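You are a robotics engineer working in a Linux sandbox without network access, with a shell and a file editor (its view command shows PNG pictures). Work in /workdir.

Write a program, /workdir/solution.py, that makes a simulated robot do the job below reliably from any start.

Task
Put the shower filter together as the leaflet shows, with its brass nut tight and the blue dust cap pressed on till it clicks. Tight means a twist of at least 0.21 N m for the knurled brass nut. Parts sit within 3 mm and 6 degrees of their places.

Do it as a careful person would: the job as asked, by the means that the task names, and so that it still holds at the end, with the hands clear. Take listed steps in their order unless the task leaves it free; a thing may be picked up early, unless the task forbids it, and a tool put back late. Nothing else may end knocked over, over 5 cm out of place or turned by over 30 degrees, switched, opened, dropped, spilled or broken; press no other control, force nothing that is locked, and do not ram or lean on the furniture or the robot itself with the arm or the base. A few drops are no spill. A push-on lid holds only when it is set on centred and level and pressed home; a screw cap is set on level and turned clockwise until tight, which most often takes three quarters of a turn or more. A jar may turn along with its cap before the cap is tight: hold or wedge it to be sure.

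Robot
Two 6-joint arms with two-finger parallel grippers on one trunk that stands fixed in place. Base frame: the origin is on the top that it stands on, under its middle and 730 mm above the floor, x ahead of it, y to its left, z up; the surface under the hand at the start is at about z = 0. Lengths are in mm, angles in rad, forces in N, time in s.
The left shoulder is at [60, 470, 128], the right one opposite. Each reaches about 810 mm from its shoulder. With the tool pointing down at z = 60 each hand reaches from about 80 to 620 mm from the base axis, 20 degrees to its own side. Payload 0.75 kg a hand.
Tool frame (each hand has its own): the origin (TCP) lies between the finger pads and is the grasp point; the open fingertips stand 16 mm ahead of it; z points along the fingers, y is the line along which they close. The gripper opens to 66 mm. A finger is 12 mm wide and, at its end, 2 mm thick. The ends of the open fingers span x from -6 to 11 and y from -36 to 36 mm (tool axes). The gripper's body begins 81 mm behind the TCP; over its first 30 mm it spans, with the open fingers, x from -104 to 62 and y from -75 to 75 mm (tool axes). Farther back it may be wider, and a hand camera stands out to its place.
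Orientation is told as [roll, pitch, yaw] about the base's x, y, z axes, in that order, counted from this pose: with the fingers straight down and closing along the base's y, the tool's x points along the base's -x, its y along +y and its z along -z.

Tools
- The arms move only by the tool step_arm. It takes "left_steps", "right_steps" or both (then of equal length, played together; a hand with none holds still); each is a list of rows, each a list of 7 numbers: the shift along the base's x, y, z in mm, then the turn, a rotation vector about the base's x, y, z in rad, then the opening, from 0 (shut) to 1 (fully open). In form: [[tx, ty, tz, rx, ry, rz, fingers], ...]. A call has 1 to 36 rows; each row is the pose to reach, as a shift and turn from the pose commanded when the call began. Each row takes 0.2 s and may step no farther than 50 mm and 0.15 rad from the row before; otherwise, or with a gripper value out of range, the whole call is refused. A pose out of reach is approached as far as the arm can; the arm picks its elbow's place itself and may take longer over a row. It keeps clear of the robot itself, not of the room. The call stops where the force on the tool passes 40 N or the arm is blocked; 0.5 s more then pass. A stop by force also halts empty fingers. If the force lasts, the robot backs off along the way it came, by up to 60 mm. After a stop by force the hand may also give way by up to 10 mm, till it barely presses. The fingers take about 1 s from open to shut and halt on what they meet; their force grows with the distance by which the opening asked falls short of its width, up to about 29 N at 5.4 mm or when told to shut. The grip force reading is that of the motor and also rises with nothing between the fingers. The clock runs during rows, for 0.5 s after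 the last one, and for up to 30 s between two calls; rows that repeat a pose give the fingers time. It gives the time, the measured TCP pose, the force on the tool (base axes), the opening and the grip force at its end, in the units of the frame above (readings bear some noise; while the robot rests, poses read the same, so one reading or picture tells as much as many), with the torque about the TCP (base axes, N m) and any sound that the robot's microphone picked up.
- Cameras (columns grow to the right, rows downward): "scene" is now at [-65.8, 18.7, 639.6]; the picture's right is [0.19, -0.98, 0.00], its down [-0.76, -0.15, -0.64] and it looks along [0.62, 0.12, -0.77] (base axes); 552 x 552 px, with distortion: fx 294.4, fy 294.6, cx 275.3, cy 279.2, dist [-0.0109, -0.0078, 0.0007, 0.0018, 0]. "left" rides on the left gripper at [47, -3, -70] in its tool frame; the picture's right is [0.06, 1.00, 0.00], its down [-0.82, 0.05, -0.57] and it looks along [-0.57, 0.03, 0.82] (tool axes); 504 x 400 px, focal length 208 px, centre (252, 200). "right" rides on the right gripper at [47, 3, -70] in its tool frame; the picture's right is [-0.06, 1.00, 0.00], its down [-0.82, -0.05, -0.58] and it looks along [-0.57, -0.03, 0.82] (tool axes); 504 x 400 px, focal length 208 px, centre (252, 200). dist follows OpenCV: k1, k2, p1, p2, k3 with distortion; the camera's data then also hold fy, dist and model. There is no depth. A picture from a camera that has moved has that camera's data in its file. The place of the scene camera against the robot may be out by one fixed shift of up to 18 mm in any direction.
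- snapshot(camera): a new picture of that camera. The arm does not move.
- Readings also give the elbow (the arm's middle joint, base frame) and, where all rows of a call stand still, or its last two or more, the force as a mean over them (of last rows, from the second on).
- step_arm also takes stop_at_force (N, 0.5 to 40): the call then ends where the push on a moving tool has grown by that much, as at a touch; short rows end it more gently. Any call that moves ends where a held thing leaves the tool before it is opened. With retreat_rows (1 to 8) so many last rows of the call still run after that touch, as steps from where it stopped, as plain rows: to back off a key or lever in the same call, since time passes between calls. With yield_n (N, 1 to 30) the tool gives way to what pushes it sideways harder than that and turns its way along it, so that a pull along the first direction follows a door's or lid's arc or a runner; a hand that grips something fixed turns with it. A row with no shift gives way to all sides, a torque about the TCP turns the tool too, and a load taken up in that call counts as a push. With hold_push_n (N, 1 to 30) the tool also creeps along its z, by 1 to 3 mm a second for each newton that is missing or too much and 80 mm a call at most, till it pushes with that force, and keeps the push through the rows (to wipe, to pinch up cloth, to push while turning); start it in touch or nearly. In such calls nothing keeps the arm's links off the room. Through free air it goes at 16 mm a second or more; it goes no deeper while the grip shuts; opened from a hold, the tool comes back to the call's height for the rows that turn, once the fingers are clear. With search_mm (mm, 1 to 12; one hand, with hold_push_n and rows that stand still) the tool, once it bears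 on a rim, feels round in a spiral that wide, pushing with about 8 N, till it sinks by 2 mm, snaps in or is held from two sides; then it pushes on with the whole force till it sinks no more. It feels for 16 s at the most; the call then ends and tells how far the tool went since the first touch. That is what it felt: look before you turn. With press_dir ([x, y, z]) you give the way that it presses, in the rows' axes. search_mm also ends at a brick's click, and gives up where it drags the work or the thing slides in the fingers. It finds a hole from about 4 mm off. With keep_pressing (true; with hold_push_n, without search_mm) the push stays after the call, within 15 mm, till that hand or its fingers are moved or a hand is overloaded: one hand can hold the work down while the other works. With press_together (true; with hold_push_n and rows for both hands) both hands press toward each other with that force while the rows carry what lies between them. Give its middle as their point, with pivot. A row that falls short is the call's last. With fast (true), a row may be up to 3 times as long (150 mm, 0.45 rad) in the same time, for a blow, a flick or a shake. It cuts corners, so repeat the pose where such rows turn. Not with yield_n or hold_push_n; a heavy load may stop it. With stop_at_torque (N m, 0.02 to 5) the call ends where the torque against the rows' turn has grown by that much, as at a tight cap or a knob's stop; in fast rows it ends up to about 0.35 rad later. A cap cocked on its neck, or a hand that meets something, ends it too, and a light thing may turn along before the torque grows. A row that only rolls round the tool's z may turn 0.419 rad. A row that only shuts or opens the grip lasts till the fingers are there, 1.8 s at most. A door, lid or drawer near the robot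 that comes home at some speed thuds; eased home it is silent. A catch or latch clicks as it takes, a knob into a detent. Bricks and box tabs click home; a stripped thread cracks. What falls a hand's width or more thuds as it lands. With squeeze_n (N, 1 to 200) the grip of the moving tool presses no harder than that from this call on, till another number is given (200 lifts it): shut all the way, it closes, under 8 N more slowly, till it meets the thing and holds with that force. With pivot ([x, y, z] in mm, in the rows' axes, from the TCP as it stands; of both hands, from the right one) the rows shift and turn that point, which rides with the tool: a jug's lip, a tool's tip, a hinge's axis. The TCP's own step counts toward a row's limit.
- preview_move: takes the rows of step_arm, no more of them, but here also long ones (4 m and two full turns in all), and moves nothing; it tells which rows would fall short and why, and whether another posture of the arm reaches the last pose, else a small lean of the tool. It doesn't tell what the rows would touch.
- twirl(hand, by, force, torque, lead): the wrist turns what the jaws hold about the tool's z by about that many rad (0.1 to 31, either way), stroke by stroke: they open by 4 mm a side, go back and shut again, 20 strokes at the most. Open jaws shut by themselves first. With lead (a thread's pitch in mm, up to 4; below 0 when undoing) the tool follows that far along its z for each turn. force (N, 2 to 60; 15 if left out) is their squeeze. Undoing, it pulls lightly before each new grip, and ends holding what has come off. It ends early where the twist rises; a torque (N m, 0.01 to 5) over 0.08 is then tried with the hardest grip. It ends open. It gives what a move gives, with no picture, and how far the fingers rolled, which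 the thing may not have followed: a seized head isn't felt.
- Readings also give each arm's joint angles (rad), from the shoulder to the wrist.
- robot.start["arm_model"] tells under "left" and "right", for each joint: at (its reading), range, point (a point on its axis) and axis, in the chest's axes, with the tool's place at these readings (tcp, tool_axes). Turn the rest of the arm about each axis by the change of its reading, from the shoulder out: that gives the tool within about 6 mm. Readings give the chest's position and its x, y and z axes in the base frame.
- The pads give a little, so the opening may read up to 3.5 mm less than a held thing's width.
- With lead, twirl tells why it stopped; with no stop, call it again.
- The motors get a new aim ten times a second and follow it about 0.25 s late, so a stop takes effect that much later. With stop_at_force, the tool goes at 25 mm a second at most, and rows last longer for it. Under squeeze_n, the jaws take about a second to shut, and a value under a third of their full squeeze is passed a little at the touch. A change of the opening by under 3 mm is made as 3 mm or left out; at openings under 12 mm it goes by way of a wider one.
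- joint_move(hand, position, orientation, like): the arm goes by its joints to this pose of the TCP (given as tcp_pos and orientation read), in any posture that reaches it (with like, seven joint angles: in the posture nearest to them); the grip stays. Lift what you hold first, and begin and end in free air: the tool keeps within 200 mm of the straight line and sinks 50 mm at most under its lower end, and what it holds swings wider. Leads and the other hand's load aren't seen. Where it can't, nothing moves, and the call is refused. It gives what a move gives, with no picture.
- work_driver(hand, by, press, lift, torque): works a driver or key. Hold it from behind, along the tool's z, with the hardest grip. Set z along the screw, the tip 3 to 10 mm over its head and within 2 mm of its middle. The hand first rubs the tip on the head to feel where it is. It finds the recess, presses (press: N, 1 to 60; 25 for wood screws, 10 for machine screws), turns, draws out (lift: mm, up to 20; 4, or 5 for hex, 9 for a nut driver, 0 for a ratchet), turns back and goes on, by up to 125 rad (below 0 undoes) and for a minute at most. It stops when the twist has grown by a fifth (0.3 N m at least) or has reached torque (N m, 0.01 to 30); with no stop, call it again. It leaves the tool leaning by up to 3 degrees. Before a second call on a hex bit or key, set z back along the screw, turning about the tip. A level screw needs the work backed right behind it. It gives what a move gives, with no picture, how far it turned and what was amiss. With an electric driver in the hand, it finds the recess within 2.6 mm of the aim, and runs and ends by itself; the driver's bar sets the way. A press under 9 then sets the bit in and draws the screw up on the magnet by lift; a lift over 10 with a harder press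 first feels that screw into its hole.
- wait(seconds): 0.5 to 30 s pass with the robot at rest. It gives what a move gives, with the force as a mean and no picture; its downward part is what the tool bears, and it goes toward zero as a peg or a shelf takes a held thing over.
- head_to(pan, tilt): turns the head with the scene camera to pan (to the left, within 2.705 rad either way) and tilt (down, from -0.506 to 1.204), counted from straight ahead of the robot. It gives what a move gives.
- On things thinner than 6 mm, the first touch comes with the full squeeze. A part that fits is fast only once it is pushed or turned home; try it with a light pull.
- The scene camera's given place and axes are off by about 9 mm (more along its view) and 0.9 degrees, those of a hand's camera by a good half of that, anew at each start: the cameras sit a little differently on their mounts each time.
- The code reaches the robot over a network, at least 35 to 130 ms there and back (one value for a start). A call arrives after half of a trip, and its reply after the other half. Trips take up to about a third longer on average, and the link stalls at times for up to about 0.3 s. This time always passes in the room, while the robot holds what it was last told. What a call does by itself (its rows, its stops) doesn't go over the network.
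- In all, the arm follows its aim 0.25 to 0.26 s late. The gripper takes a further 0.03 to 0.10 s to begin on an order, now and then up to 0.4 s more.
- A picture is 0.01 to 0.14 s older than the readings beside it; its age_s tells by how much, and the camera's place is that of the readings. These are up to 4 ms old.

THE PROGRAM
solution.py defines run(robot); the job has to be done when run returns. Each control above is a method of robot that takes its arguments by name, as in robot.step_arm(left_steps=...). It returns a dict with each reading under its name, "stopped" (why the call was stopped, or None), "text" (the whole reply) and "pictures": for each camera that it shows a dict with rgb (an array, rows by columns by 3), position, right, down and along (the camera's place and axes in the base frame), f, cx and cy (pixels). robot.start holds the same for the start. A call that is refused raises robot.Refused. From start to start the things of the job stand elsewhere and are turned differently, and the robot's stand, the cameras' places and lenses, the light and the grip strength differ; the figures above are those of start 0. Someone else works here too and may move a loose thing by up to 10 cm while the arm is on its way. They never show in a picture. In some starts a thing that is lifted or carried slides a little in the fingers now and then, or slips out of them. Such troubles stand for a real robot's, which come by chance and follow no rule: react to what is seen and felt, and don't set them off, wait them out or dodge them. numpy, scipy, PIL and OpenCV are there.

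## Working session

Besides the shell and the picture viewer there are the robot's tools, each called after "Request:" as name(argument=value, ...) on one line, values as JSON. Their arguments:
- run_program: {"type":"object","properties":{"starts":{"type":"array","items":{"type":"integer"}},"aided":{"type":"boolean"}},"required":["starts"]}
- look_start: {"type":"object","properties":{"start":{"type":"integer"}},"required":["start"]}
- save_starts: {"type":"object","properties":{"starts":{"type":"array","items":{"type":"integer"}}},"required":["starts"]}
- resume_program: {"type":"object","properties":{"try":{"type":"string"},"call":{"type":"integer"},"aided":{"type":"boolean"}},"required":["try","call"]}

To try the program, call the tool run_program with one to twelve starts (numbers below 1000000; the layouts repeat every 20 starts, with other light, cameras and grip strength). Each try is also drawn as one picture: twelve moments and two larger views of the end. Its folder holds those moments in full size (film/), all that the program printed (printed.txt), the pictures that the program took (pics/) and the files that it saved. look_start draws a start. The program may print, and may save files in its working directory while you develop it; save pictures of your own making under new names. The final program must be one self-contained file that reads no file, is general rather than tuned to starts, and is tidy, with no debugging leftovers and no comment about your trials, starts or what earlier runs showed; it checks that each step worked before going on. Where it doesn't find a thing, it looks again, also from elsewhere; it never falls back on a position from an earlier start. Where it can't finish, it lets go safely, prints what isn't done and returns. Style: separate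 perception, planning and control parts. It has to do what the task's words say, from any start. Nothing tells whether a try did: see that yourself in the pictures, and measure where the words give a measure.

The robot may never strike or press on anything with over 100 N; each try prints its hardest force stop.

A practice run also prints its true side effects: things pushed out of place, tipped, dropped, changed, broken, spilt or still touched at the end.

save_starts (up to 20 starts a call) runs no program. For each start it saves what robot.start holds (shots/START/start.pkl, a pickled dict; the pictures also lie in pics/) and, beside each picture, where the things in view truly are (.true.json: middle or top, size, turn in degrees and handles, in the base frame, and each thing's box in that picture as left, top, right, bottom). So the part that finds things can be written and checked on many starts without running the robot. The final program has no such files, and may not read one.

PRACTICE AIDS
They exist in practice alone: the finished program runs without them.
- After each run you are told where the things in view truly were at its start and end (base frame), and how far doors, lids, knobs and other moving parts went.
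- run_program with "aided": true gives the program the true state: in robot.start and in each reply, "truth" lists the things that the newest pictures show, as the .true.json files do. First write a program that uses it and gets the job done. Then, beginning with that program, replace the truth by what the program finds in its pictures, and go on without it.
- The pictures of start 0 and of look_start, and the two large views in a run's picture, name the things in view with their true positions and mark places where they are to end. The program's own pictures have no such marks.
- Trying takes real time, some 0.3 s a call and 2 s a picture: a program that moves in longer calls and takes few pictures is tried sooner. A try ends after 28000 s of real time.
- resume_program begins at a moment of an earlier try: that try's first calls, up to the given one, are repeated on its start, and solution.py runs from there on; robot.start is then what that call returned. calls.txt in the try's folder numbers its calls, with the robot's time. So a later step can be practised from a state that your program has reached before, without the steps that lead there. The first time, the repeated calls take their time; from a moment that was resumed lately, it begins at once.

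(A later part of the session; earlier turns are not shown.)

View /workdir/runs/025_start34/film.png

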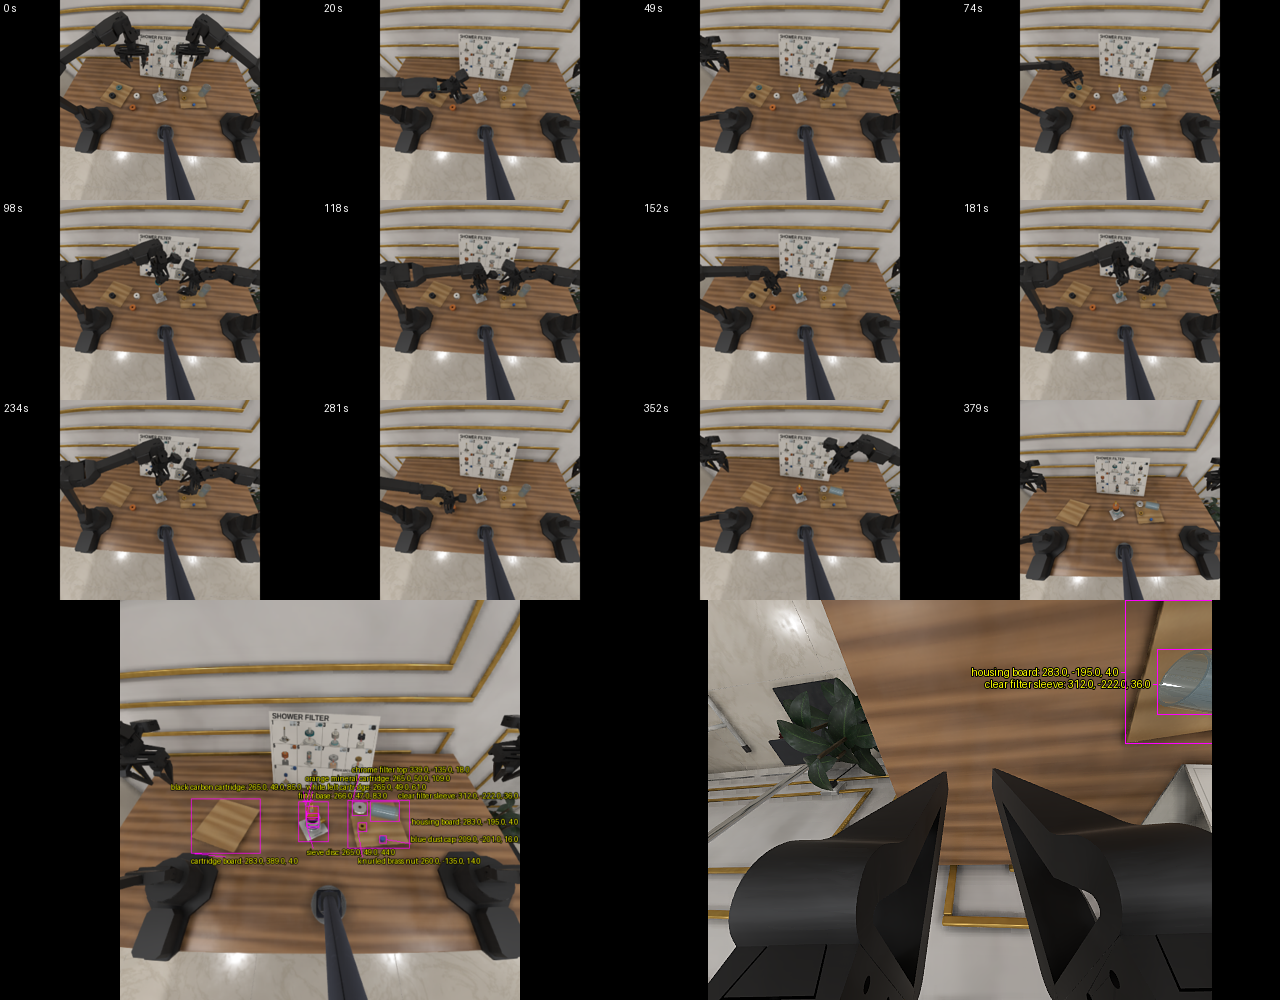

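```bash
cd /workdir && wc -l src/*.py; cat src/a_*.py src/b_*.py
```

```text
    96 src/a_geometry.py
   185 src/b_things.py
   117 src/c_robot.py
   665 src/d_perception.py
   387 src/e_planning.py
   191 src/f_control.py
   422 src/g_job.py
    12 src/h_main.py
  2075 total
"""Puts the shower filter together: stacks its parts on the post, tightens the nut, presses the cap on.

Lengths are in mm and angles in rad. A pose is a 4 x 4 matrix; a motion is a shift and a
rotation vector, six numbers. The file has these parts: geometry, models of the things and
of the robot, perception, planning, control, and the job itself.
"""
import itertools
from dataclasses import dataclass
from functools import partial

import cv2
import numpy as np
from scipy.sparse.csgraph import dijkstra
from scipy.spatial.transform import Rotation

RANDOM = np.random.default_rng(0)
X, Y, Z = np.eye(3)


class Trouble(Exception):
    """A step did not work out."""


class Blocked(Trouble):
    """An arm has no way to its goal."""


class Stopped(Trouble):
    """A move was cut short."""


# ----------------------------------------------------------------------------------------
# Geometry
# ----------------------------------------------------------------------------------------

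def pose_of(position=(0, 0, 0), turn=(0, 0, 0)):
    """Pose(s) from position(s) and rotation vector(s)."""
    position, turn = np.broadcast_arrays(np.asarray(position, float), np.asarray(turn, float))
    pose = np.zeros(turn.shape[:-1] + (4, 4))
    rotation = Rotation.from_rotvec(turn.reshape(-1, 3).copy()).as_matrix()
    pose[..., :3, :3] = rotation.reshape(turn.shape + (3,))
    pose[..., :3, 3] = position
    pose[..., 3, 3] = 1
    return pose


def turned(axis, angle):
    return pose_of(turn=np.multiply.outer(angle, axis))


def moved(motion):
    return pose_of(motion[..., :3], motion[..., 3:])


def shifted(pose, shift):
    """The pose shifted along the axes of the frame that it is given in."""
    return pose_of(shift) @ pose


def inverse(pose):
    return np.linalg.inv(pose)


def turn_of(rotation):
    return Rotation.from_matrix(rotation[:3, :3]).as_rotvec()


def motion_between(start, end):
    """The motion, in the axes of start, that takes it to end."""
    step = inverse(start) @ end
    return np.r_[step[:3, 3], turn_of(step)]


def place(pose, points):
    """Points given in the pose's frame, in the frame that the pose is given in."""
    return points @ np.swapaxes(pose[..., :3, :3], -1, -2) + pose[..., None, :3, 3]


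def adjoint(pose):
    """Matrix that restates a small motion of the pose's frame in the outer frame."""
    rotation = pose[:3, :3]
    lever = np.cross(pose[:3, 3], rotation.T).T
    return np.block([[rotation, lever], [np.zeros((3, 3)), rotation]])


def length(vectors):
    return np.linalg.norm(vectors, axis=-1)


def unit(vectors):
    return vectors / np.maximum(length(vectors), 1e-9)[..., None]


def heading(angle):
    """Level unit vector(s) at that angle from x."""
    return np.stack([np.cos(angle), np.sin(angle), np.zeros_like(angle, float)], -1)


# ----------------------------------------------------------------------------------------
# Models of the things
# ----------------------------------------------------------------------------------------

@dataclass(frozen=True)
class Solid:
    """A cylinder about z between two heights; with half_width, a box of that footprint."""
    radius: float
    low: float
    high: float
    half_width: float = 0.0

    def distance(self, points):
        """Distance of points from the surface, negative inside."""
        if self.half_width:
            beyond = [abs(points[..., 0]) - self.radius, abs(points[..., 1]) - self.half_width]
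        else:
            beyond = [length(points[..., :2]) - self.radius]
        beyond.append(np.maximum(self.low - points[..., 2], points[..., 2] - self.high))
        beyond = np.stack(beyond, -1)
        return length(np.maximum(beyond, 0)) + np.minimum(beyond.max(-1), 0)

    def hides(self, points, eye, margin):
        """Which points lie behind or inside the solid, grown by margin, for that eye."""
        rays = eye - points
        slabs = [(2, self.low - margin, self.high + margin)]
        enter, leave = np.zeros(len(points)), np.ones(len(points))
        radius = self.radius + margin
        with np.errstate(all="ignore"):
            if self.half_width:
                width = self.half_width + margin
                slabs += [(0, -radius, radius), (1, -width, width)]
            else:
                square = (rays[:, :2] ** 2).sum(1)
                middle = -(points[:, :2] * rays[:, :2]).sum(1) / square
                half = np.sqrt(middle ** 2 - ((points[:, :2] ** 2).sum(1) - radius ** 2) / square)
                enter, leave = np.maximum(enter, middle - half), np.minimum(leave, middle + half)
            for axis, low, high in slabs:
                ends = (np.array([[low], [high]]) - points[:, axis]) / rays[:, axis]
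                enter, leave = np.maximum(enter, ends.min(0)), np.minimum(leave, ends.max(0))
        return enter < leave

    def ring(self, count, scale, margin, heights):
        """Points round the solid: its outline times scale, plus margin."""
        way = heading(np.arange(count) * 2.39996)
        size = np.array([self.radius, self.half_width or self.radius, 0])
        if self.half_width:
            way /= abs(way).max(1, keepdims=True)
        return way * (size * np.reshape(scale, (-1, 1)) + margin) + np.outer(heights, Z)

    def silhouette(self, eye):
        """The straight edges that part the solid from its background, as pairs of ends."""
        if not self.half_width:
            if length(eye[:2]) < 1.1 * self.radius:
                return []
            angles = np.arctan2(eye[1], eye[0]) + np.arccos(self.radius / length(eye[:2])) * np.array([-1, 1])
            return [(foot + self.low * Z, foot + self.high * Z) for foot in self.radius * heading(angles)]
        edges, size = [], np.array([self.radius, self.half_width, 0])
        for out in (X, -X, Y, -Y):
            middle = out * size + (self.low if out @ (eye - out * size) > 0 else self.high) * Z
            half = 0.9 * np.cross(Z, out) * size
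            edges.append((middle - half, middle + half))
        return edges


class Shape:
    """Solids, circular edges (radius, height) and the colour by which a thing is known."""

    def __init__(self, colour, solids, rims=(), two_ended=False, bore=0.0, error=0.1):
        self.colour, self.solids, self.two_ended = colour, [Solid(*s) for s in solids], two_ended
        self.bore = bore
        self.error = error * np.array([1, 1, 1, 0.005, 0.005, 0.005])
        self.height = max(solid.high for solid in self.solids)
        self.rims = [*rims, *((r, self.height - z) for r, z in rims if two_ended)]
        body = self.solids[0]
        self.radius, self.round = body.radius, not body.half_width
        self.middle = pose_of((body.low + body.high) / 2 * Z)
        share = (np.arange(48) + 0.5) / 48
        heights = body.low + (body.high - body.low) * (0.1 + 0.8 * (share * 17 % 1))
        margin = 2 + 0.3 * min(body.radius, 40) + 0.3 * min(body.high - body.low, 25)
        self.inner = body.ring(48, 0.45 + 0.47 * np.sqrt(share), 0, heights)
        self.outer = body.ring(48, 1, margin, heights)

    def centre(self, pose):
        return (pose @ self.middle)[..., :3, 3]

    def fills(self, gap):
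        """Whether shut fingers that read this gap have the shape between them."""
        return -4.5 < gap - 2 * self.radius < 2.5

    def ends(self, pose):
        """The pose and, if both ends are alike, the same turned end for end."""
        return [pose] + [pose @ pose_of(self.height * Z, np.pi * X)] * self.two_ended

    def pivot(self, pose):
        """A frame at the centre with the outer frame's axes, as the shape at that pose sees it."""
        return inverse(pose) @ pose_of(self.centre(pose))

    def edges(self, eye, pixel):
        """Points along the edges, about three pixels apart, and the edges' directions there."""
        lines = [edge for solid in self.solids for edge in solid.silhouette(eye)]
        samples = [sample_line(start, end, 3 * pixel) for start, end in lines]
        for radius, height in self.rims:
            count = int(np.clip(2 * radius / pixel, 10, 90))
            out = heading(np.arange(count) * 2 * np.pi / count)
            samples.append((radius * out + height * Z, np.cross(Z, out)))
        points, directions = map(np.concatenate, zip(*samples))
        seen = ~self.hides(points, eye, -0.3)
        return points[seen], directions[seen]

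    def hides(self, points, eye, margin):
        return np.any([solid.hides(points, eye, margin) for solid in self.solids], axis=0)

    def distance(self, points):
        return np.min([solid.distance(points) for solid in self.solids], axis=0)


class Leaflet(Shape):
    """The leaning sheet. Only its lower half stands out, against the table."""

    def __init__(self):
        super().__init__("white", [(148.5, -2, 0, 210)], error=4.0)
        self.inner, self.outer = (cloud[cloud[:, 0] < 0] for cloud in (self.inner, self.outer))

    def edges(self, eye, pixel):
        points, directions = super().edges(eye, pixel)
        return points[points[:, 0] < 0], directions[points[:, 0] < 0]


def sample_line(start, end, spacing):
    count = int(np.clip(length(end - start) / spacing, 1, 40))
    share = (np.arange(count)[:, None] + 0.5) / count
    return start + share * (end - start), np.tile(unit(end - start), (count, 1))


def cartridge(colour):
    return Shape(colour, [(21.6, 0, 23.9)], [(21.6, 0), (6.5, 0)], two_ended=True)


BASE, SIEVE, WHITE, BLACK, ORANGE, SLEEVE, TOP, NUT, CAP, LEAFLET = (
    "filter base", "sieve disc", "white cartridge", "black cartridge", "orange cartridge",
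    "clear sleeve", "chrome top", "brass nut", "blue cap", "leaflet")
BOARDS = ("board", "other board")
BOARD_HEIGHT, PLATE_HEIGHT, POST_HEIGHT, LEAFLET_LEAN = 8.0, 8.0, 166.0, 0.47

SHAPES = {
    LEAFLET: Leaflet(),
    BASE: Shape("steel", [(44, 3.9, 8, 44), (30.2, 8, 33), (23.8, 33, 37.9), (6.2, 38, 141), (5.4, 141, 166)],
                [(29.1, 34.7), (23.8, 37.9), (6, 164.2), (5, 166)]),
    **{name: Shape("board", [(95, 0, BOARD_HEIGHT, 95)], error=1.0) for name in BOARDS},
    SIEVE: Shape("teal", [(22, 0, 10)], [(22, 0), (19.1, 0), (9.4, 0), (6.5, 0)], two_ended=True),
    BLACK: cartridge("black"),
    ORANGE: cartridge("orange"),
    CAP: Shape("blue", [(9.8, 0, 13.2), (8.4, 13.2, 14.9)], [(9.7, 0), (9.9, 13.2), (8.4, 14.9), (6.2, 0)], bore=6.2),
    WHITE: cartridge("white"),
    TOP: Shape("chrome", [(29.1, 5, 15.7), (23.7, 0, 5), (26.2, 15.7, 19)],
               [(29.1, 4.9), (29.1, 15.8), (26.1, 19), (6.5, 19), (23.7, 0), (6.5, 0)]),
    SLEEVE: Shape("clear", [(27.9, 0, 94)], [(27.9, 0), (24.1, 0)], two_ended=True),
    NUT: Shape("brass", [(14.9, 0, 11.9)], [(14.9, 0), (6.1, 0)], two_ended=True),
}

# The parts in the leaflet's order, each with the height at which its underside comes to rest on the post.
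SEATS = {SIEVE: 38.5, WHITE: 48.5, BLACK: 72.5, ORANGE: 96.5, SLEEVE: 34.6, TOP: 123.6, NUT: 152.3, CAP: 158.5}
NUT_TIGHT_HEIGHT = 142.4

# The sleeve passes the post freely; it has to find its way over the cartridges and the base's collar.
MOUTHS = {SLEEVE: (120.5, 38.5)}

# Colours, as means and spreads of (lightness, red over green, green over blue), all
# logarithmic and counted from the colour of the table.
COLOURS = {
    "table": [((0, 0, 0), (0.17, 0.04, 0.06)), ((-0.45, 0, 0), (0.3, 0.06, 0.08))],
    "board": [((0.15, -0.055, 0.085), (0.16, 0.025, 0.04))],
    "white": [((0.58, -0.23, -0.24), (0.18, 0.05, 0.07))],
    "steel": [((0.35, -0.25, -0.26), (0.3, 0.05, 0.06))],
    "chrome": [((0.2, -0.24, -0.26), (0.5, 0.06, 0.07)), ((0.1, -0.15, -0.19), (0.4, 0.05, 0.06))],
    "clear": [((0.06, -0.24, -0.19), (0.15, 0.08, 0.09))],
    "teal": [((-0.05, -1.0, -0.38), (0.3, 0.4, 0.12)), ((0.1, -0.45, -0.3), (0.2, 0.12, 0.07))],
    "black": [((-0.9, -0.25, -0.3), (0.35, 0.09, 0.11)), ((-1.7, -0.25, -0.3), (0.4, 0.15, 0.15))],
    "orange": [((0.05, 0.27, 0.37), (0.28, 0.08, 0.13))],
    "brass": [((-0.1, 0, 0.6), (0.45, 0.09, 0.28))],
    "blue": [((-0.1, -0.66, -0.75), (0.4, 0.22, 0.17))],
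}
```

```bash
cd /workdir && cat src/e_*.py
```

```text
# ----------------------------------------------------------------------------------------
# Planning
# ----------------------------------------------------------------------------------------

PAD = np.array([2.5, 0.0, 11.0])        # the spot of the finger pads that is set on a part's axis
TIP = np.array([3.0, 0.0, 16.0])        # the middle of the shut fingers' end
TIP_CORNER = np.array([7.5, 0.0, 15.0])  # the spot of a leaning finger that touches first
HOVER = 45.0                            # height above a grip from which the hand looks and comes down
ENTRY = POST_HEIGHT + 14                # height of a part's underside when it is brought over the post
NUT_GRIP, NUT_GAP = 20.0, 42.0          # the TCP's height above the nut's underside, and the open gap round it
AZIMUTHS = np.arange(24) * np.pi / 12

# Angles between the tool and a part's axis that are tried on a standing, a lying and an upended part.
UPRIGHT_LEANS = np.radians([0, 12, 22, 32, 44, -15, -32])
LYING_LEANS = np.radians([42, 50, 58, 90, -42, -50, -90])
UPENDED_LEANS = np.radians([132, -137])

SHOULDER_SOLIDS = Solid(88, -128, 40), Solid(108, -128, -30)
ARM_SOLIDS = [(2, np.eye(4), Solid(42, 0, 300)), (6, np.eye(4), Solid(36, -215, -105)),
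              (6, np.eye(4), Solid(28, -105, -50, 75)), (6, pose_of(-70 * X), Solid(36, -135, -93, 24)),
              (6, pose_of(45 * X), Solid(18, -90, -58)), (6, np.eye(4), Solid(15, -50, 16, 50))]


def hand_points(gap):
    """Points on the hand, in the tool's frame, each with the room it needs: rows of x, y, z, room."""
    tips = np.array([(8, 0, 15), (-1, 0, 16.5), (8, 2.5, 14), (-1, 2.5, 15)])
    roots = np.array([(25, 7, -54), (-27, 7, -54), (25, 30, -50), (-27, 30, -50)])
    share = np.array([0, 0.1, 0.2, 0.35, 0.5, 0.75, 1])[:, None, None]
    finger = (tips + share * (roots - tips)).reshape(-1, 3) + gap / 2 * Y
    finger = np.c_[finger, 0.05 * (16.5 - finger[:, 2])]
    rail = box_corners((-18, 0, 18), np.linspace(-69, 69, 11), [-87], [10])
    mount = np.r_[box_corners([-98], (-16, 0, 16), (-103, -120), [10]),
                  box_corners((-80, -62, -44), (-16, 0, 16), [-112], [10])]
    camera = np.array([(50, 0, -75, 19), (34, 0, -86, 10)])
    return np.r_[finger, finger * [1, -1, 1, 1], rail, mount, camera]


def without_tips(points):
    return points[points[:, 2] < -5]


def part_points(shape, pose):
    """Points on a part at that pose, in the form of hand_points."""
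    body = shape.solids[0]
    heights = np.linspace(0, shape.height, int(shape.height / 20) + 2)
    rings = [body.ring(14, scale, 0, np.full(14, z)) for z in heights for scale in (1, 0.5)[:1 + (z == 0)]]
    points = place(pose, np.concatenate(rings + [np.zeros((1, 3))]))
    return np.c_[points, np.zeros(len(points))]


def leaning(point, lean, spot):
    """The tool with that spot of it at the point; a positive lean dips the camera's side."""
    return pose_of(point, -lean * Y) @ TOOL_DOWN @ pose_of(-spot)


def spun(pose, angles):
    """The pose turned about its own z by these angles, counted from where its y is level."""
    return pose @ turned(Z, np.arctan2(pose[2, 1], pose[2, 0]) + angles)


def open_gap(shape):
    return min(FULL_GAP, 2 * shape.radius + 16)


def grip_options(shape, pose):
    """The leans, and the heights on the part from best to worst, at which it may be gripped."""
    deepest = min(shape.height - 5, 14)
    if pose[2, 2] > 0.7:
        return UPRIGHT_LEANS, shape.height - np.arange(deepest, -1, -1.5)
    if pose[2, 2] > -0.7:
        return LYING_LEANS, np.array([max(shape.height / 2, shape.height - 30)])
    return UPENDED_LEANS, np.arange(min(deepest, shape.height / 2), 2, -1.5)


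@dataclass
class Pick:
    """A way to take a part: the hand, the part's frame, and the tool's pose in that frame."""
    side: str
    frame: np.ndarray
    grip: np.ndarray
    cost: float

    @property
    def tool(self):
        return self.frame @ self.grip

    def adjust(self, shape, pose):
        """Follows the part to a newly seen pose; tells whether that differed only a little."""
        frames = np.concatenate([spun(end, np.radians(np.arange(360))) for end in shape.ends(pose)])
        frame = frames[(frames * self.frame)[:, :3, :3].sum((1, 2)).argmax()]
        change, self.frame = motion_between(self.frame @ shape.middle, frame @ shape.middle), frame
        return length(change[:3]) < 9 and length(change[3:]) < 0.2


class Planner:
    """Chooses grips, viewpoints and routes that the arms reach and that touch nothing."""

    def __init__(self, world):
        self.world, self.tried = world, []

    # Room

    def obstacles(self, side, ignore, drops):
        """(inverse pose, solid or shape, extra room) for everything that the arm must miss."""
        world, other = self.world, other_side(side)
        found = [(np.eye(4), HEAD_POST, 5)]
        found += [(pose, solid, 5) for pose in world.shoulders.values() for solid in SHOULDER_SOLIDS]
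        if other not in ignore:
            links = world.links_at(other, world.joints(other))
            found += [(shifted(links[link] @ pose, -drop * Z), solid, 0)
                      for link, pose, solid in ARM_SOLIDS for drop in drops]
        for name in world.located - {*ignore, world.held[side]}:
            room = 10 if name == LEAFLET else 0 if name in world.studied else 12
            found.append((world.pose(name), SHAPES[name], room))
        return [(inverse(pose), solid, room) for pose, solid, room in found]

    def clearance(self, side, joints, points, ignore=(), drops=(0,)):
        """Least free room round hand and forearm at each row of joint angles; negative: a clash.

        The other arm counts as if lowered by each of the drops.
        """
        links = self.world.links_at(side, joints)
        spots = np.concatenate([place(links[6], points[:, :3]), place(links[6], np.outer([-140, -170, -200], Z)),
                                place(links[2], np.outer([0, 80, 150, 200, 250], Z))], -2)
        room = np.r_[points[:, 3], np.full(8, 42.0)]
        least = (spots[..., 2] - room).min(-1)
        for back, solid, extra in self.obstacles(side, ignore, drops):
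            near = solid.distance(place(back, spots[..., ::6, :])).min(-1) < 120
            if near.any():
                free = (solid.distance(place(back, spots[near])) - room).min(-1) - extra
                least[near] = np.minimum(least[near], free)
        return least

    def hand(self, side, gap=None):
        """The hand's points with what it holds, at the given or the present opening."""
        world, name = self.world, self.world.held[side]
        points = hand_points(world.gaps[side] if gap is None else gap)
        return np.r_[points, part_points(SHAPES[name], world.belief.values[name])] if name else points

    def strain(self, side, tools, points, lifts=(0,), least=1.2, ignore=()):
        """Cost of having the tool at each pose and at these lifts above it; infinite if it can't.

        The other arm is taken to be out of the way by then.
        """
        cost = np.zeros(len(tools))
        for lift in lifts:
            left = np.flatnonzero(np.isfinite(cost))
            joints = self.world.joints_at(side, shifted(tools[left], lift * Z))
            room = joint_room(joints)
            free = np.full(len(left), -99.0)
            free[room > 0] = self.clearance(side, joints[room > 0], points, [*ignore, *SIDES])
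            posture = (0.12 * abs(joints[:, 3]) + 0.05 * abs(joints[:, 5]) + 2 * np.clip(0.3 - room, 0, 1)
                       + 0.08 * np.clip(least + 3 + min(lift / 4, 5) - free, 0, 8))
            cost[left] = np.where(free >= least, np.maximum(cost[left], posture), np.inf)
        return cost

    # Taking and placing

    def picks(self, name, pose):
        """The best pick for each hand and lean that has one, the cheapest first."""
        shape, found = SHAPES[name], []
        points = hand_points(open_gap(shape))
        for end in shape.ends(pose):
            if shape.two_ended and end[2, 2] < -0.7:
                continue
            frames, (leans, heights) = spun(end, AZIMUTHS), grip_options(shape, end)
            for side, lean in itertools.product(SIDES, leans):
                grips = leaning(np.outer(heights, Z), lean, PAD)
                tools = frames[None] @ grips[:, None]
                roll = abs(tools[..., 2, 1])
                sound = (tools[..., 2, 2] < -0.6) & (roll < (0.55 if abs(end[2, 2]) > 0.7 else 0.2))
                cost = np.full(sound.shape, np.inf)
                cost[sound] = self.strain(side, tools[sound], points, (0, HOVER / 2, HOVER), ignore=[name])
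                cost += 0.6 * np.linspace(0, 1, len(heights))[:, None] + 0.5 * roll + 0.7 * abs(lean)
                for tried in self.tried:
                    cost += (length((tools - tried)[..., :3, 3]) < 20) & ((tools * tried)[..., :3, :3].sum((2, 3)) > 2.8)
                height, azimuth = np.unravel_index(cost.argmin(), cost.shape)
                if np.isfinite(cost.min()):
                    found.append(Pick(side, frames[azimuth], grips[height], cost.min()))
        return sorted(found, key=lambda pick: pick.cost)

    def seating(self, name, side, grip):
        """The best turn of the part on the post for that grip, as its pose at the seat, and the cost."""
        shape, seat = SHAPES[name], SEATS[name]
        frames = self.world.pose(BASE) @ pose_of(seat * Z) @ turned(Z, AZIMUTHS)
        if grip[2, 2] > -0.5:
            return frames[0], np.inf
        lifts = np.linspace(ENTRY - seat, max(0, POST_HEIGHT - seat - shape.height - 50), 4)
        points = hand_points(open_gap(shape))
        cost = self.strain(side, frames @ grip, points, lifts, -1.5, [name, *self.world.stack])
        return frames[cost.argmin()], cost.min()

    def release_height(self, name, side, frame):
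        """How low the hand can bring the held part before the post gets in its way."""
        world, heights = self.world, np.arange(SEATS[name], POST_HEIGHT, 3)[::-1]
        tools = shifted(world.on_post(frame, 0), np.outer(heights, Z)) @ inverse(world.belief.values[name])
        points = without_tips(hand_points(open_gap(SHAPES[name])))
        free = np.isfinite(self.strain(side, tools, points, least=2, ignore=world.stack))
        return heights[max(np.cumprod(free).sum() - 1, 0)]

    def direct(self, name, pose):
        """The best pick from which the same hand can put the part on the post, or None."""
        best, least = None, np.inf
        for pick in self.picks(name, pose):
            if pick.cost < least:
                cost = pick.cost + self.seating(name, pick.side, pick.grip)[1]
                best, least = (pick, cost) if cost < least else (best, least)
        return best

    def resting_places(self, name, side, grip):
        """Free places where the hand can set the part down, standing if the grip allows; best first."""
        world, shape = self.world, SHAPES[name]
        rests = [np.eye(4), *(pose_of(shape.radius * Z, np.pi / 2 * way) @ inverse(shape.middle) for way in (Y, -Y))]
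        rest = rests[0] if grip[2, 2] < -0.6 else min(rests[1:], key=lambda rest: (rest @ grip)[2, 2])
        spots, width = box_corners(np.arange(120, 460, 30), np.arange(-420, 421, 30), [0]), max(shape.radius, shape.height / 2)
        outside = np.array([world.nearest_step(spot)[0] for spot in spots])
        spots[outside < 0, 2] = BOARD_HEIGHT
        free = abs(outside) > width + 15
        for other in world.located - {name, *BOARDS}:
            free &= SHAPES[other].distance(place(inverse(world.pose(other)), spots + 10 * Z)) > width + 50
        poses = (pose_of(spots[free])[:, None] @ turned(Z, AZIMUTHS[::2]) @ rest).reshape(-1, 4, 4)
        poses = poses[RANDOM.permutation(len(poses))[:600]]
        cost = self.strain(side, poses @ grip, hand_points(open_gap(shape)), (0, HOVER), 0.5, [name])
        cost += 0.002 * length(poses[:, :3, 3] - world.centre(BASE))
        return poses[cost.argsort()[:np.isfinite(cost).sum()]]

    def relay(self, name, side, grip):
        """A resting place from which a new grip takes the part on to the post, or None."""
        return next((pose for pose in self.resting_places(name, side, grip)[:12] if self.direct(name, pose)), None)

    def resting_place(self, name, side):
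        """Where to set the held part down: for a new grip if that can be, else anywhere free."""
        grip = self.world.grip(name)
        for pose in (self.relay(name, side, grip), *self.resting_places(name, side, grip)[:1]):
            if pose is not None:
                return pose
        raise Trouble(f"there is no place to set the {name} down")

    def allows(self, name, pick):
        """Whether the pick is still clear of everything."""
        points = hand_points(open_gap(SHAPES[name]))
        return np.isfinite(self.strain(pick.side, pick.tool[None], points, (0, HOVER / 2), -1.5, [name])[0])

    def pick(self, name):
        """How to take the part: straight to the post if that can be, and rather not as tried before."""
        pose = self.world.pose(name)
        detours = (pick for pick in self.picks(name, pose)[:6] if self.relay(name, pick.side, pick.grip) is not None)
        pick = self.direct(name, pose) or next(detours, None)
        if not pick:
            raise Trouble(f"neither hand can take the {name} where it is")
        self.tried.append(pick.tool)
        return pick

    # Work on the stack; these poses are in the base's frame

    def holding(self, side):
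        """The tool's pose and opening with both fingertips on the base's plate."""
        along_edge = [(30 * -X, skew, 58) for skew in (0, -0.12, 0.12, -0.22, 0.22)]
        on_corner = [(np.array([-31, -31, 0]), np.pi / 4 + skew, 12) for skew in (0, -0.3, 0.3, -0.55, 0.55)]
        options = []
        for rank, (spot, skew, gap) in enumerate(along_edge + on_corner):
            leans = np.array([0.87, 0.8, 0.93])
            tools = (turned(Z, np.arange(4) * np.pi / 2)[:, None] @ pose_of(spot + PLATE_HEIGHT * Z, skew * Z)
                     @ np.array([leaning(0 * Z, lean, TIP_CORNER) for lean in leans])).reshape(-1, 4, 4)
            cost = self.strain(side, self.world.pose(BASE) @ tools, without_tips(hand_points(gap)), (0, 15, 30))
            cost += np.tile(4 * abs(leans - leans[0]), 4) + 0.12 * rank
            options.append((cost.min(), tools[cost.argmin()], gap))
        return self.cheapest(options, "hold the base")

    def turning(self):
        """The hand that best stands upright over the nut."""
        tools = self.world.pose(BASE) @ pose_of((SEATS[NUT] + NUT_GRIP) * Z) @ turned(Z, AZIMUTHS) @ TOOL_DOWN
        points = without_tips(hand_points(NUT_GAP))
        options = [(self.strain(side, tools, points, (0, 12)).min(), side) for side in SIDES]
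        return self.cheapest(options, "stand over the nut")[0]

    def stroke(self, side):
        """The widest range through which the wrist can roll while it holds the nut."""
        rolls, free = np.linspace(-2.3, 2.3, 47), True
        for height in (SEATS[NUT], NUT_TIGHT_HEIGHT):
            joints = self.world.joints_at(side, self.world.pose(BASE) @ pose_of((height + NUT_GRIP) * Z) @ TOOL_DOWN)
            postures = np.c_[np.tile(joints[:5], (len(rolls), 1)), rolls]
            free &= self.clearance(side, postures, without_tips(hand_points(NUT_GAP))) > 3
        stretch = max(np.split(rolls[free], np.flatnonzero(np.diff(np.flatnonzero(free)) > 1) + 1), key=len)
        if len(stretch) < 8:
            raise Trouble("the wrist has no room to turn the nut")
        return stretch[0], stretch[-1]

    def pressing(self):
        """The hand, and its pose with the shut fingertips on the cap."""
        top, options = (SEATS[CAP] + SHAPES[CAP].height) * Z, []
        for side, lean in itertools.product(SIDES, (0, 0.15, 0.3, 0.45)):
            tools = turned(Z, AZIMUTHS) @ leaning(top, lean, TIP)
            cost = self.strain(side, self.world.pose(BASE) @ tools, without_tips(hand_points(0)), (0, 20)) + lean
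            options.append((cost.min(), side, tools[cost.argmin()]))
        return self.cheapest(options, "press on the cap")

    @staticmethod
    def cheapest(options, purpose):
        cost, *choice = min(options, key=lambda option: option[0])
        if not np.isfinite(cost):
            raise Trouble(f"no hand can {purpose}")
        return choice

    # Looking and getting about

    def viewpoint(self, side, point, distance):
        """A pose of the tool, not far from the present one, from which the camera sees the point; or None."""
        tools = np.concatenate([
            pose_of(point) @ turned(Z, AZIMUTHS) @ leaning(0 * Z, lean, np.array([15, 0, away]))
            for lean in (0, 0.2, 0.4, 0.6) for away in (distance, distance + 40, distance + 90)])
        cost = self.strain(side, tools, self.hand(side, FULL_GAP), least=15)
        cost += 0.006 * length(tools[:, :3, 3] - point) + 0.5 * (1 + tools[:, 2, 2])
        cost += 0.1 * abs(self.world.joints_at(side, tools) - self.world.joints(side)).sum(1)
        return tools[cost.argmin()] if np.isfinite(cost.min()) else None

    def lookout(self, side):
        """Joint angles from which the camera sees the whole post from aside; or None.

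        There the hand and its line of sight stay clear of the other arm, even if that goes down.
        """
        point = self.world.centre(BASE) + 90 * Z
        tools = np.concatenate([
            pose_of(point) @ turned(Z, AZIMUTHS) @ leaning(0 * Z, lean, np.array([-25, 0, away]))
            for lean in (0.3, 0.5, 0.7, 0.9) for away in (130, 160, 200, 250)])
        joints, points = self.world.joints_at(side, tools), self.hand(side, FULL_GAP)
        cost = self.strain(side, tools, points, least=15)
        cost += 0.006 * length(tools[:, :3, 3] - point) + 2 * abs(tools[:, 2, 2] + 0.7)
        cost += np.minimum(abs(joints - self.world.joints(side)).max(1), 0.4)
        able, sight = np.isfinite(cost), [(0, 0, 40, 0), (-10, 0, 70, 0)]
        cost[able] += np.where(self.clearance(side, joints[able], np.r_[points, sight], (), (0, 60, 130)) > 20, 0, np.inf)
        return joints[cost.argmin()] if np.isfinite(cost.min()) else None

    def detours(self, side, joints):
        """Postures above, behind and nearer to the shoulder than the given one."""
        tool = self.world.links_at(side, joints)[-1]
        home = unit((self.world.shoulders[side] - tool)[:3, 3] * [1, 1, 0])
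        shifts = [lift * Z + back * home for lift in (0, 30, 70, 130, 200) for back in (0, 60, 140)]
        shifts += [-back * tool[:3, 2] for back in (40, 100)]
        postures = self.world.joints_at(side, shifted(tool, shifts))
        return postures[joint_room(postures) > -0.05]

    def route(self, side, goal):
        """Waypoints in joint angles from the arm's place to the goal, clear of everything."""
        if not joint_room(goal) > -0.15:
            raise Trouble(f"the {side} arm can't reach its goal")
        ends, points = np.array([self.world.joints(side), goal]), self.hand(side)
        end_room = self.clearance(side, ends, points)
        end_spots = self.world.links_at(side, ends)[-1][:, :3, 3]

        def free(path):
            spots = self.world.links_at(side, path)[-1][:, None, :3, 3]
            needed = (end_room - 1.5 + 0.15 * length(spots - end_spots)).min(1)
            return self.clearance(side, path, points) >= np.minimum(needed, 18)

        vias = np.concatenate([self.detours(side, joints) for joints in (*ends, self.parking(side))])
        stops = np.r_[ends, vias[free(vias)]]
        spans, proven = length(stops[:, None] - stops) + 0.1, set()
        while True:
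            onward, route = dijkstra(spans, indices=1, return_predecessors=True)[1], [0]
            while route[-1] != 1:
                route.append(onward[route[-1]])
                if route[-1] < 0:
                    raise Blocked(f"the {side} arm has no clear way")
            for leg in set(itertools.pairwise(route)) - proven:
                first, second = stops[list(leg)]
                if not free(np.linspace(first, second, int(abs(second - first).sum() / 0.06) + 3)).all():
                    spans[leg] = spans[leg[::-1]] = np.inf
                    break
                proven.add(leg)
            else:
                return stops[route[1:]]

    def clear_above(self, side):
        """The tool's pose straight above, where the hand and its load are off the post or the table."""
        world, tool = self.world, self.world.tool(side)
        points = place(tool, self.hand(side)[:, :3])
        near_post = BASE in world.located and length((tool - world.pose(BASE))[:2, 3]) < 22 + 60 * (tool[2, 3] > 120)
        lifts = np.arange(max((ENTRY + 2 if near_post else HOVER) - points[:, 2].min(), 0), -3, -3)
        tools = shifted(tool, np.outer(lifts, Z))
        return tools[np.argmax(joint_room(world.joints_at(side, tools)) > -0.05)]

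    def parking(self, side):
        """Joint angles at which the arm is out of the other's way and out of the head's view."""
        return joints_for(shifted(TOOL_DOWN, [230, np.sign(self.world.shoulders[side][1, 3]) * 15, 120]))
```

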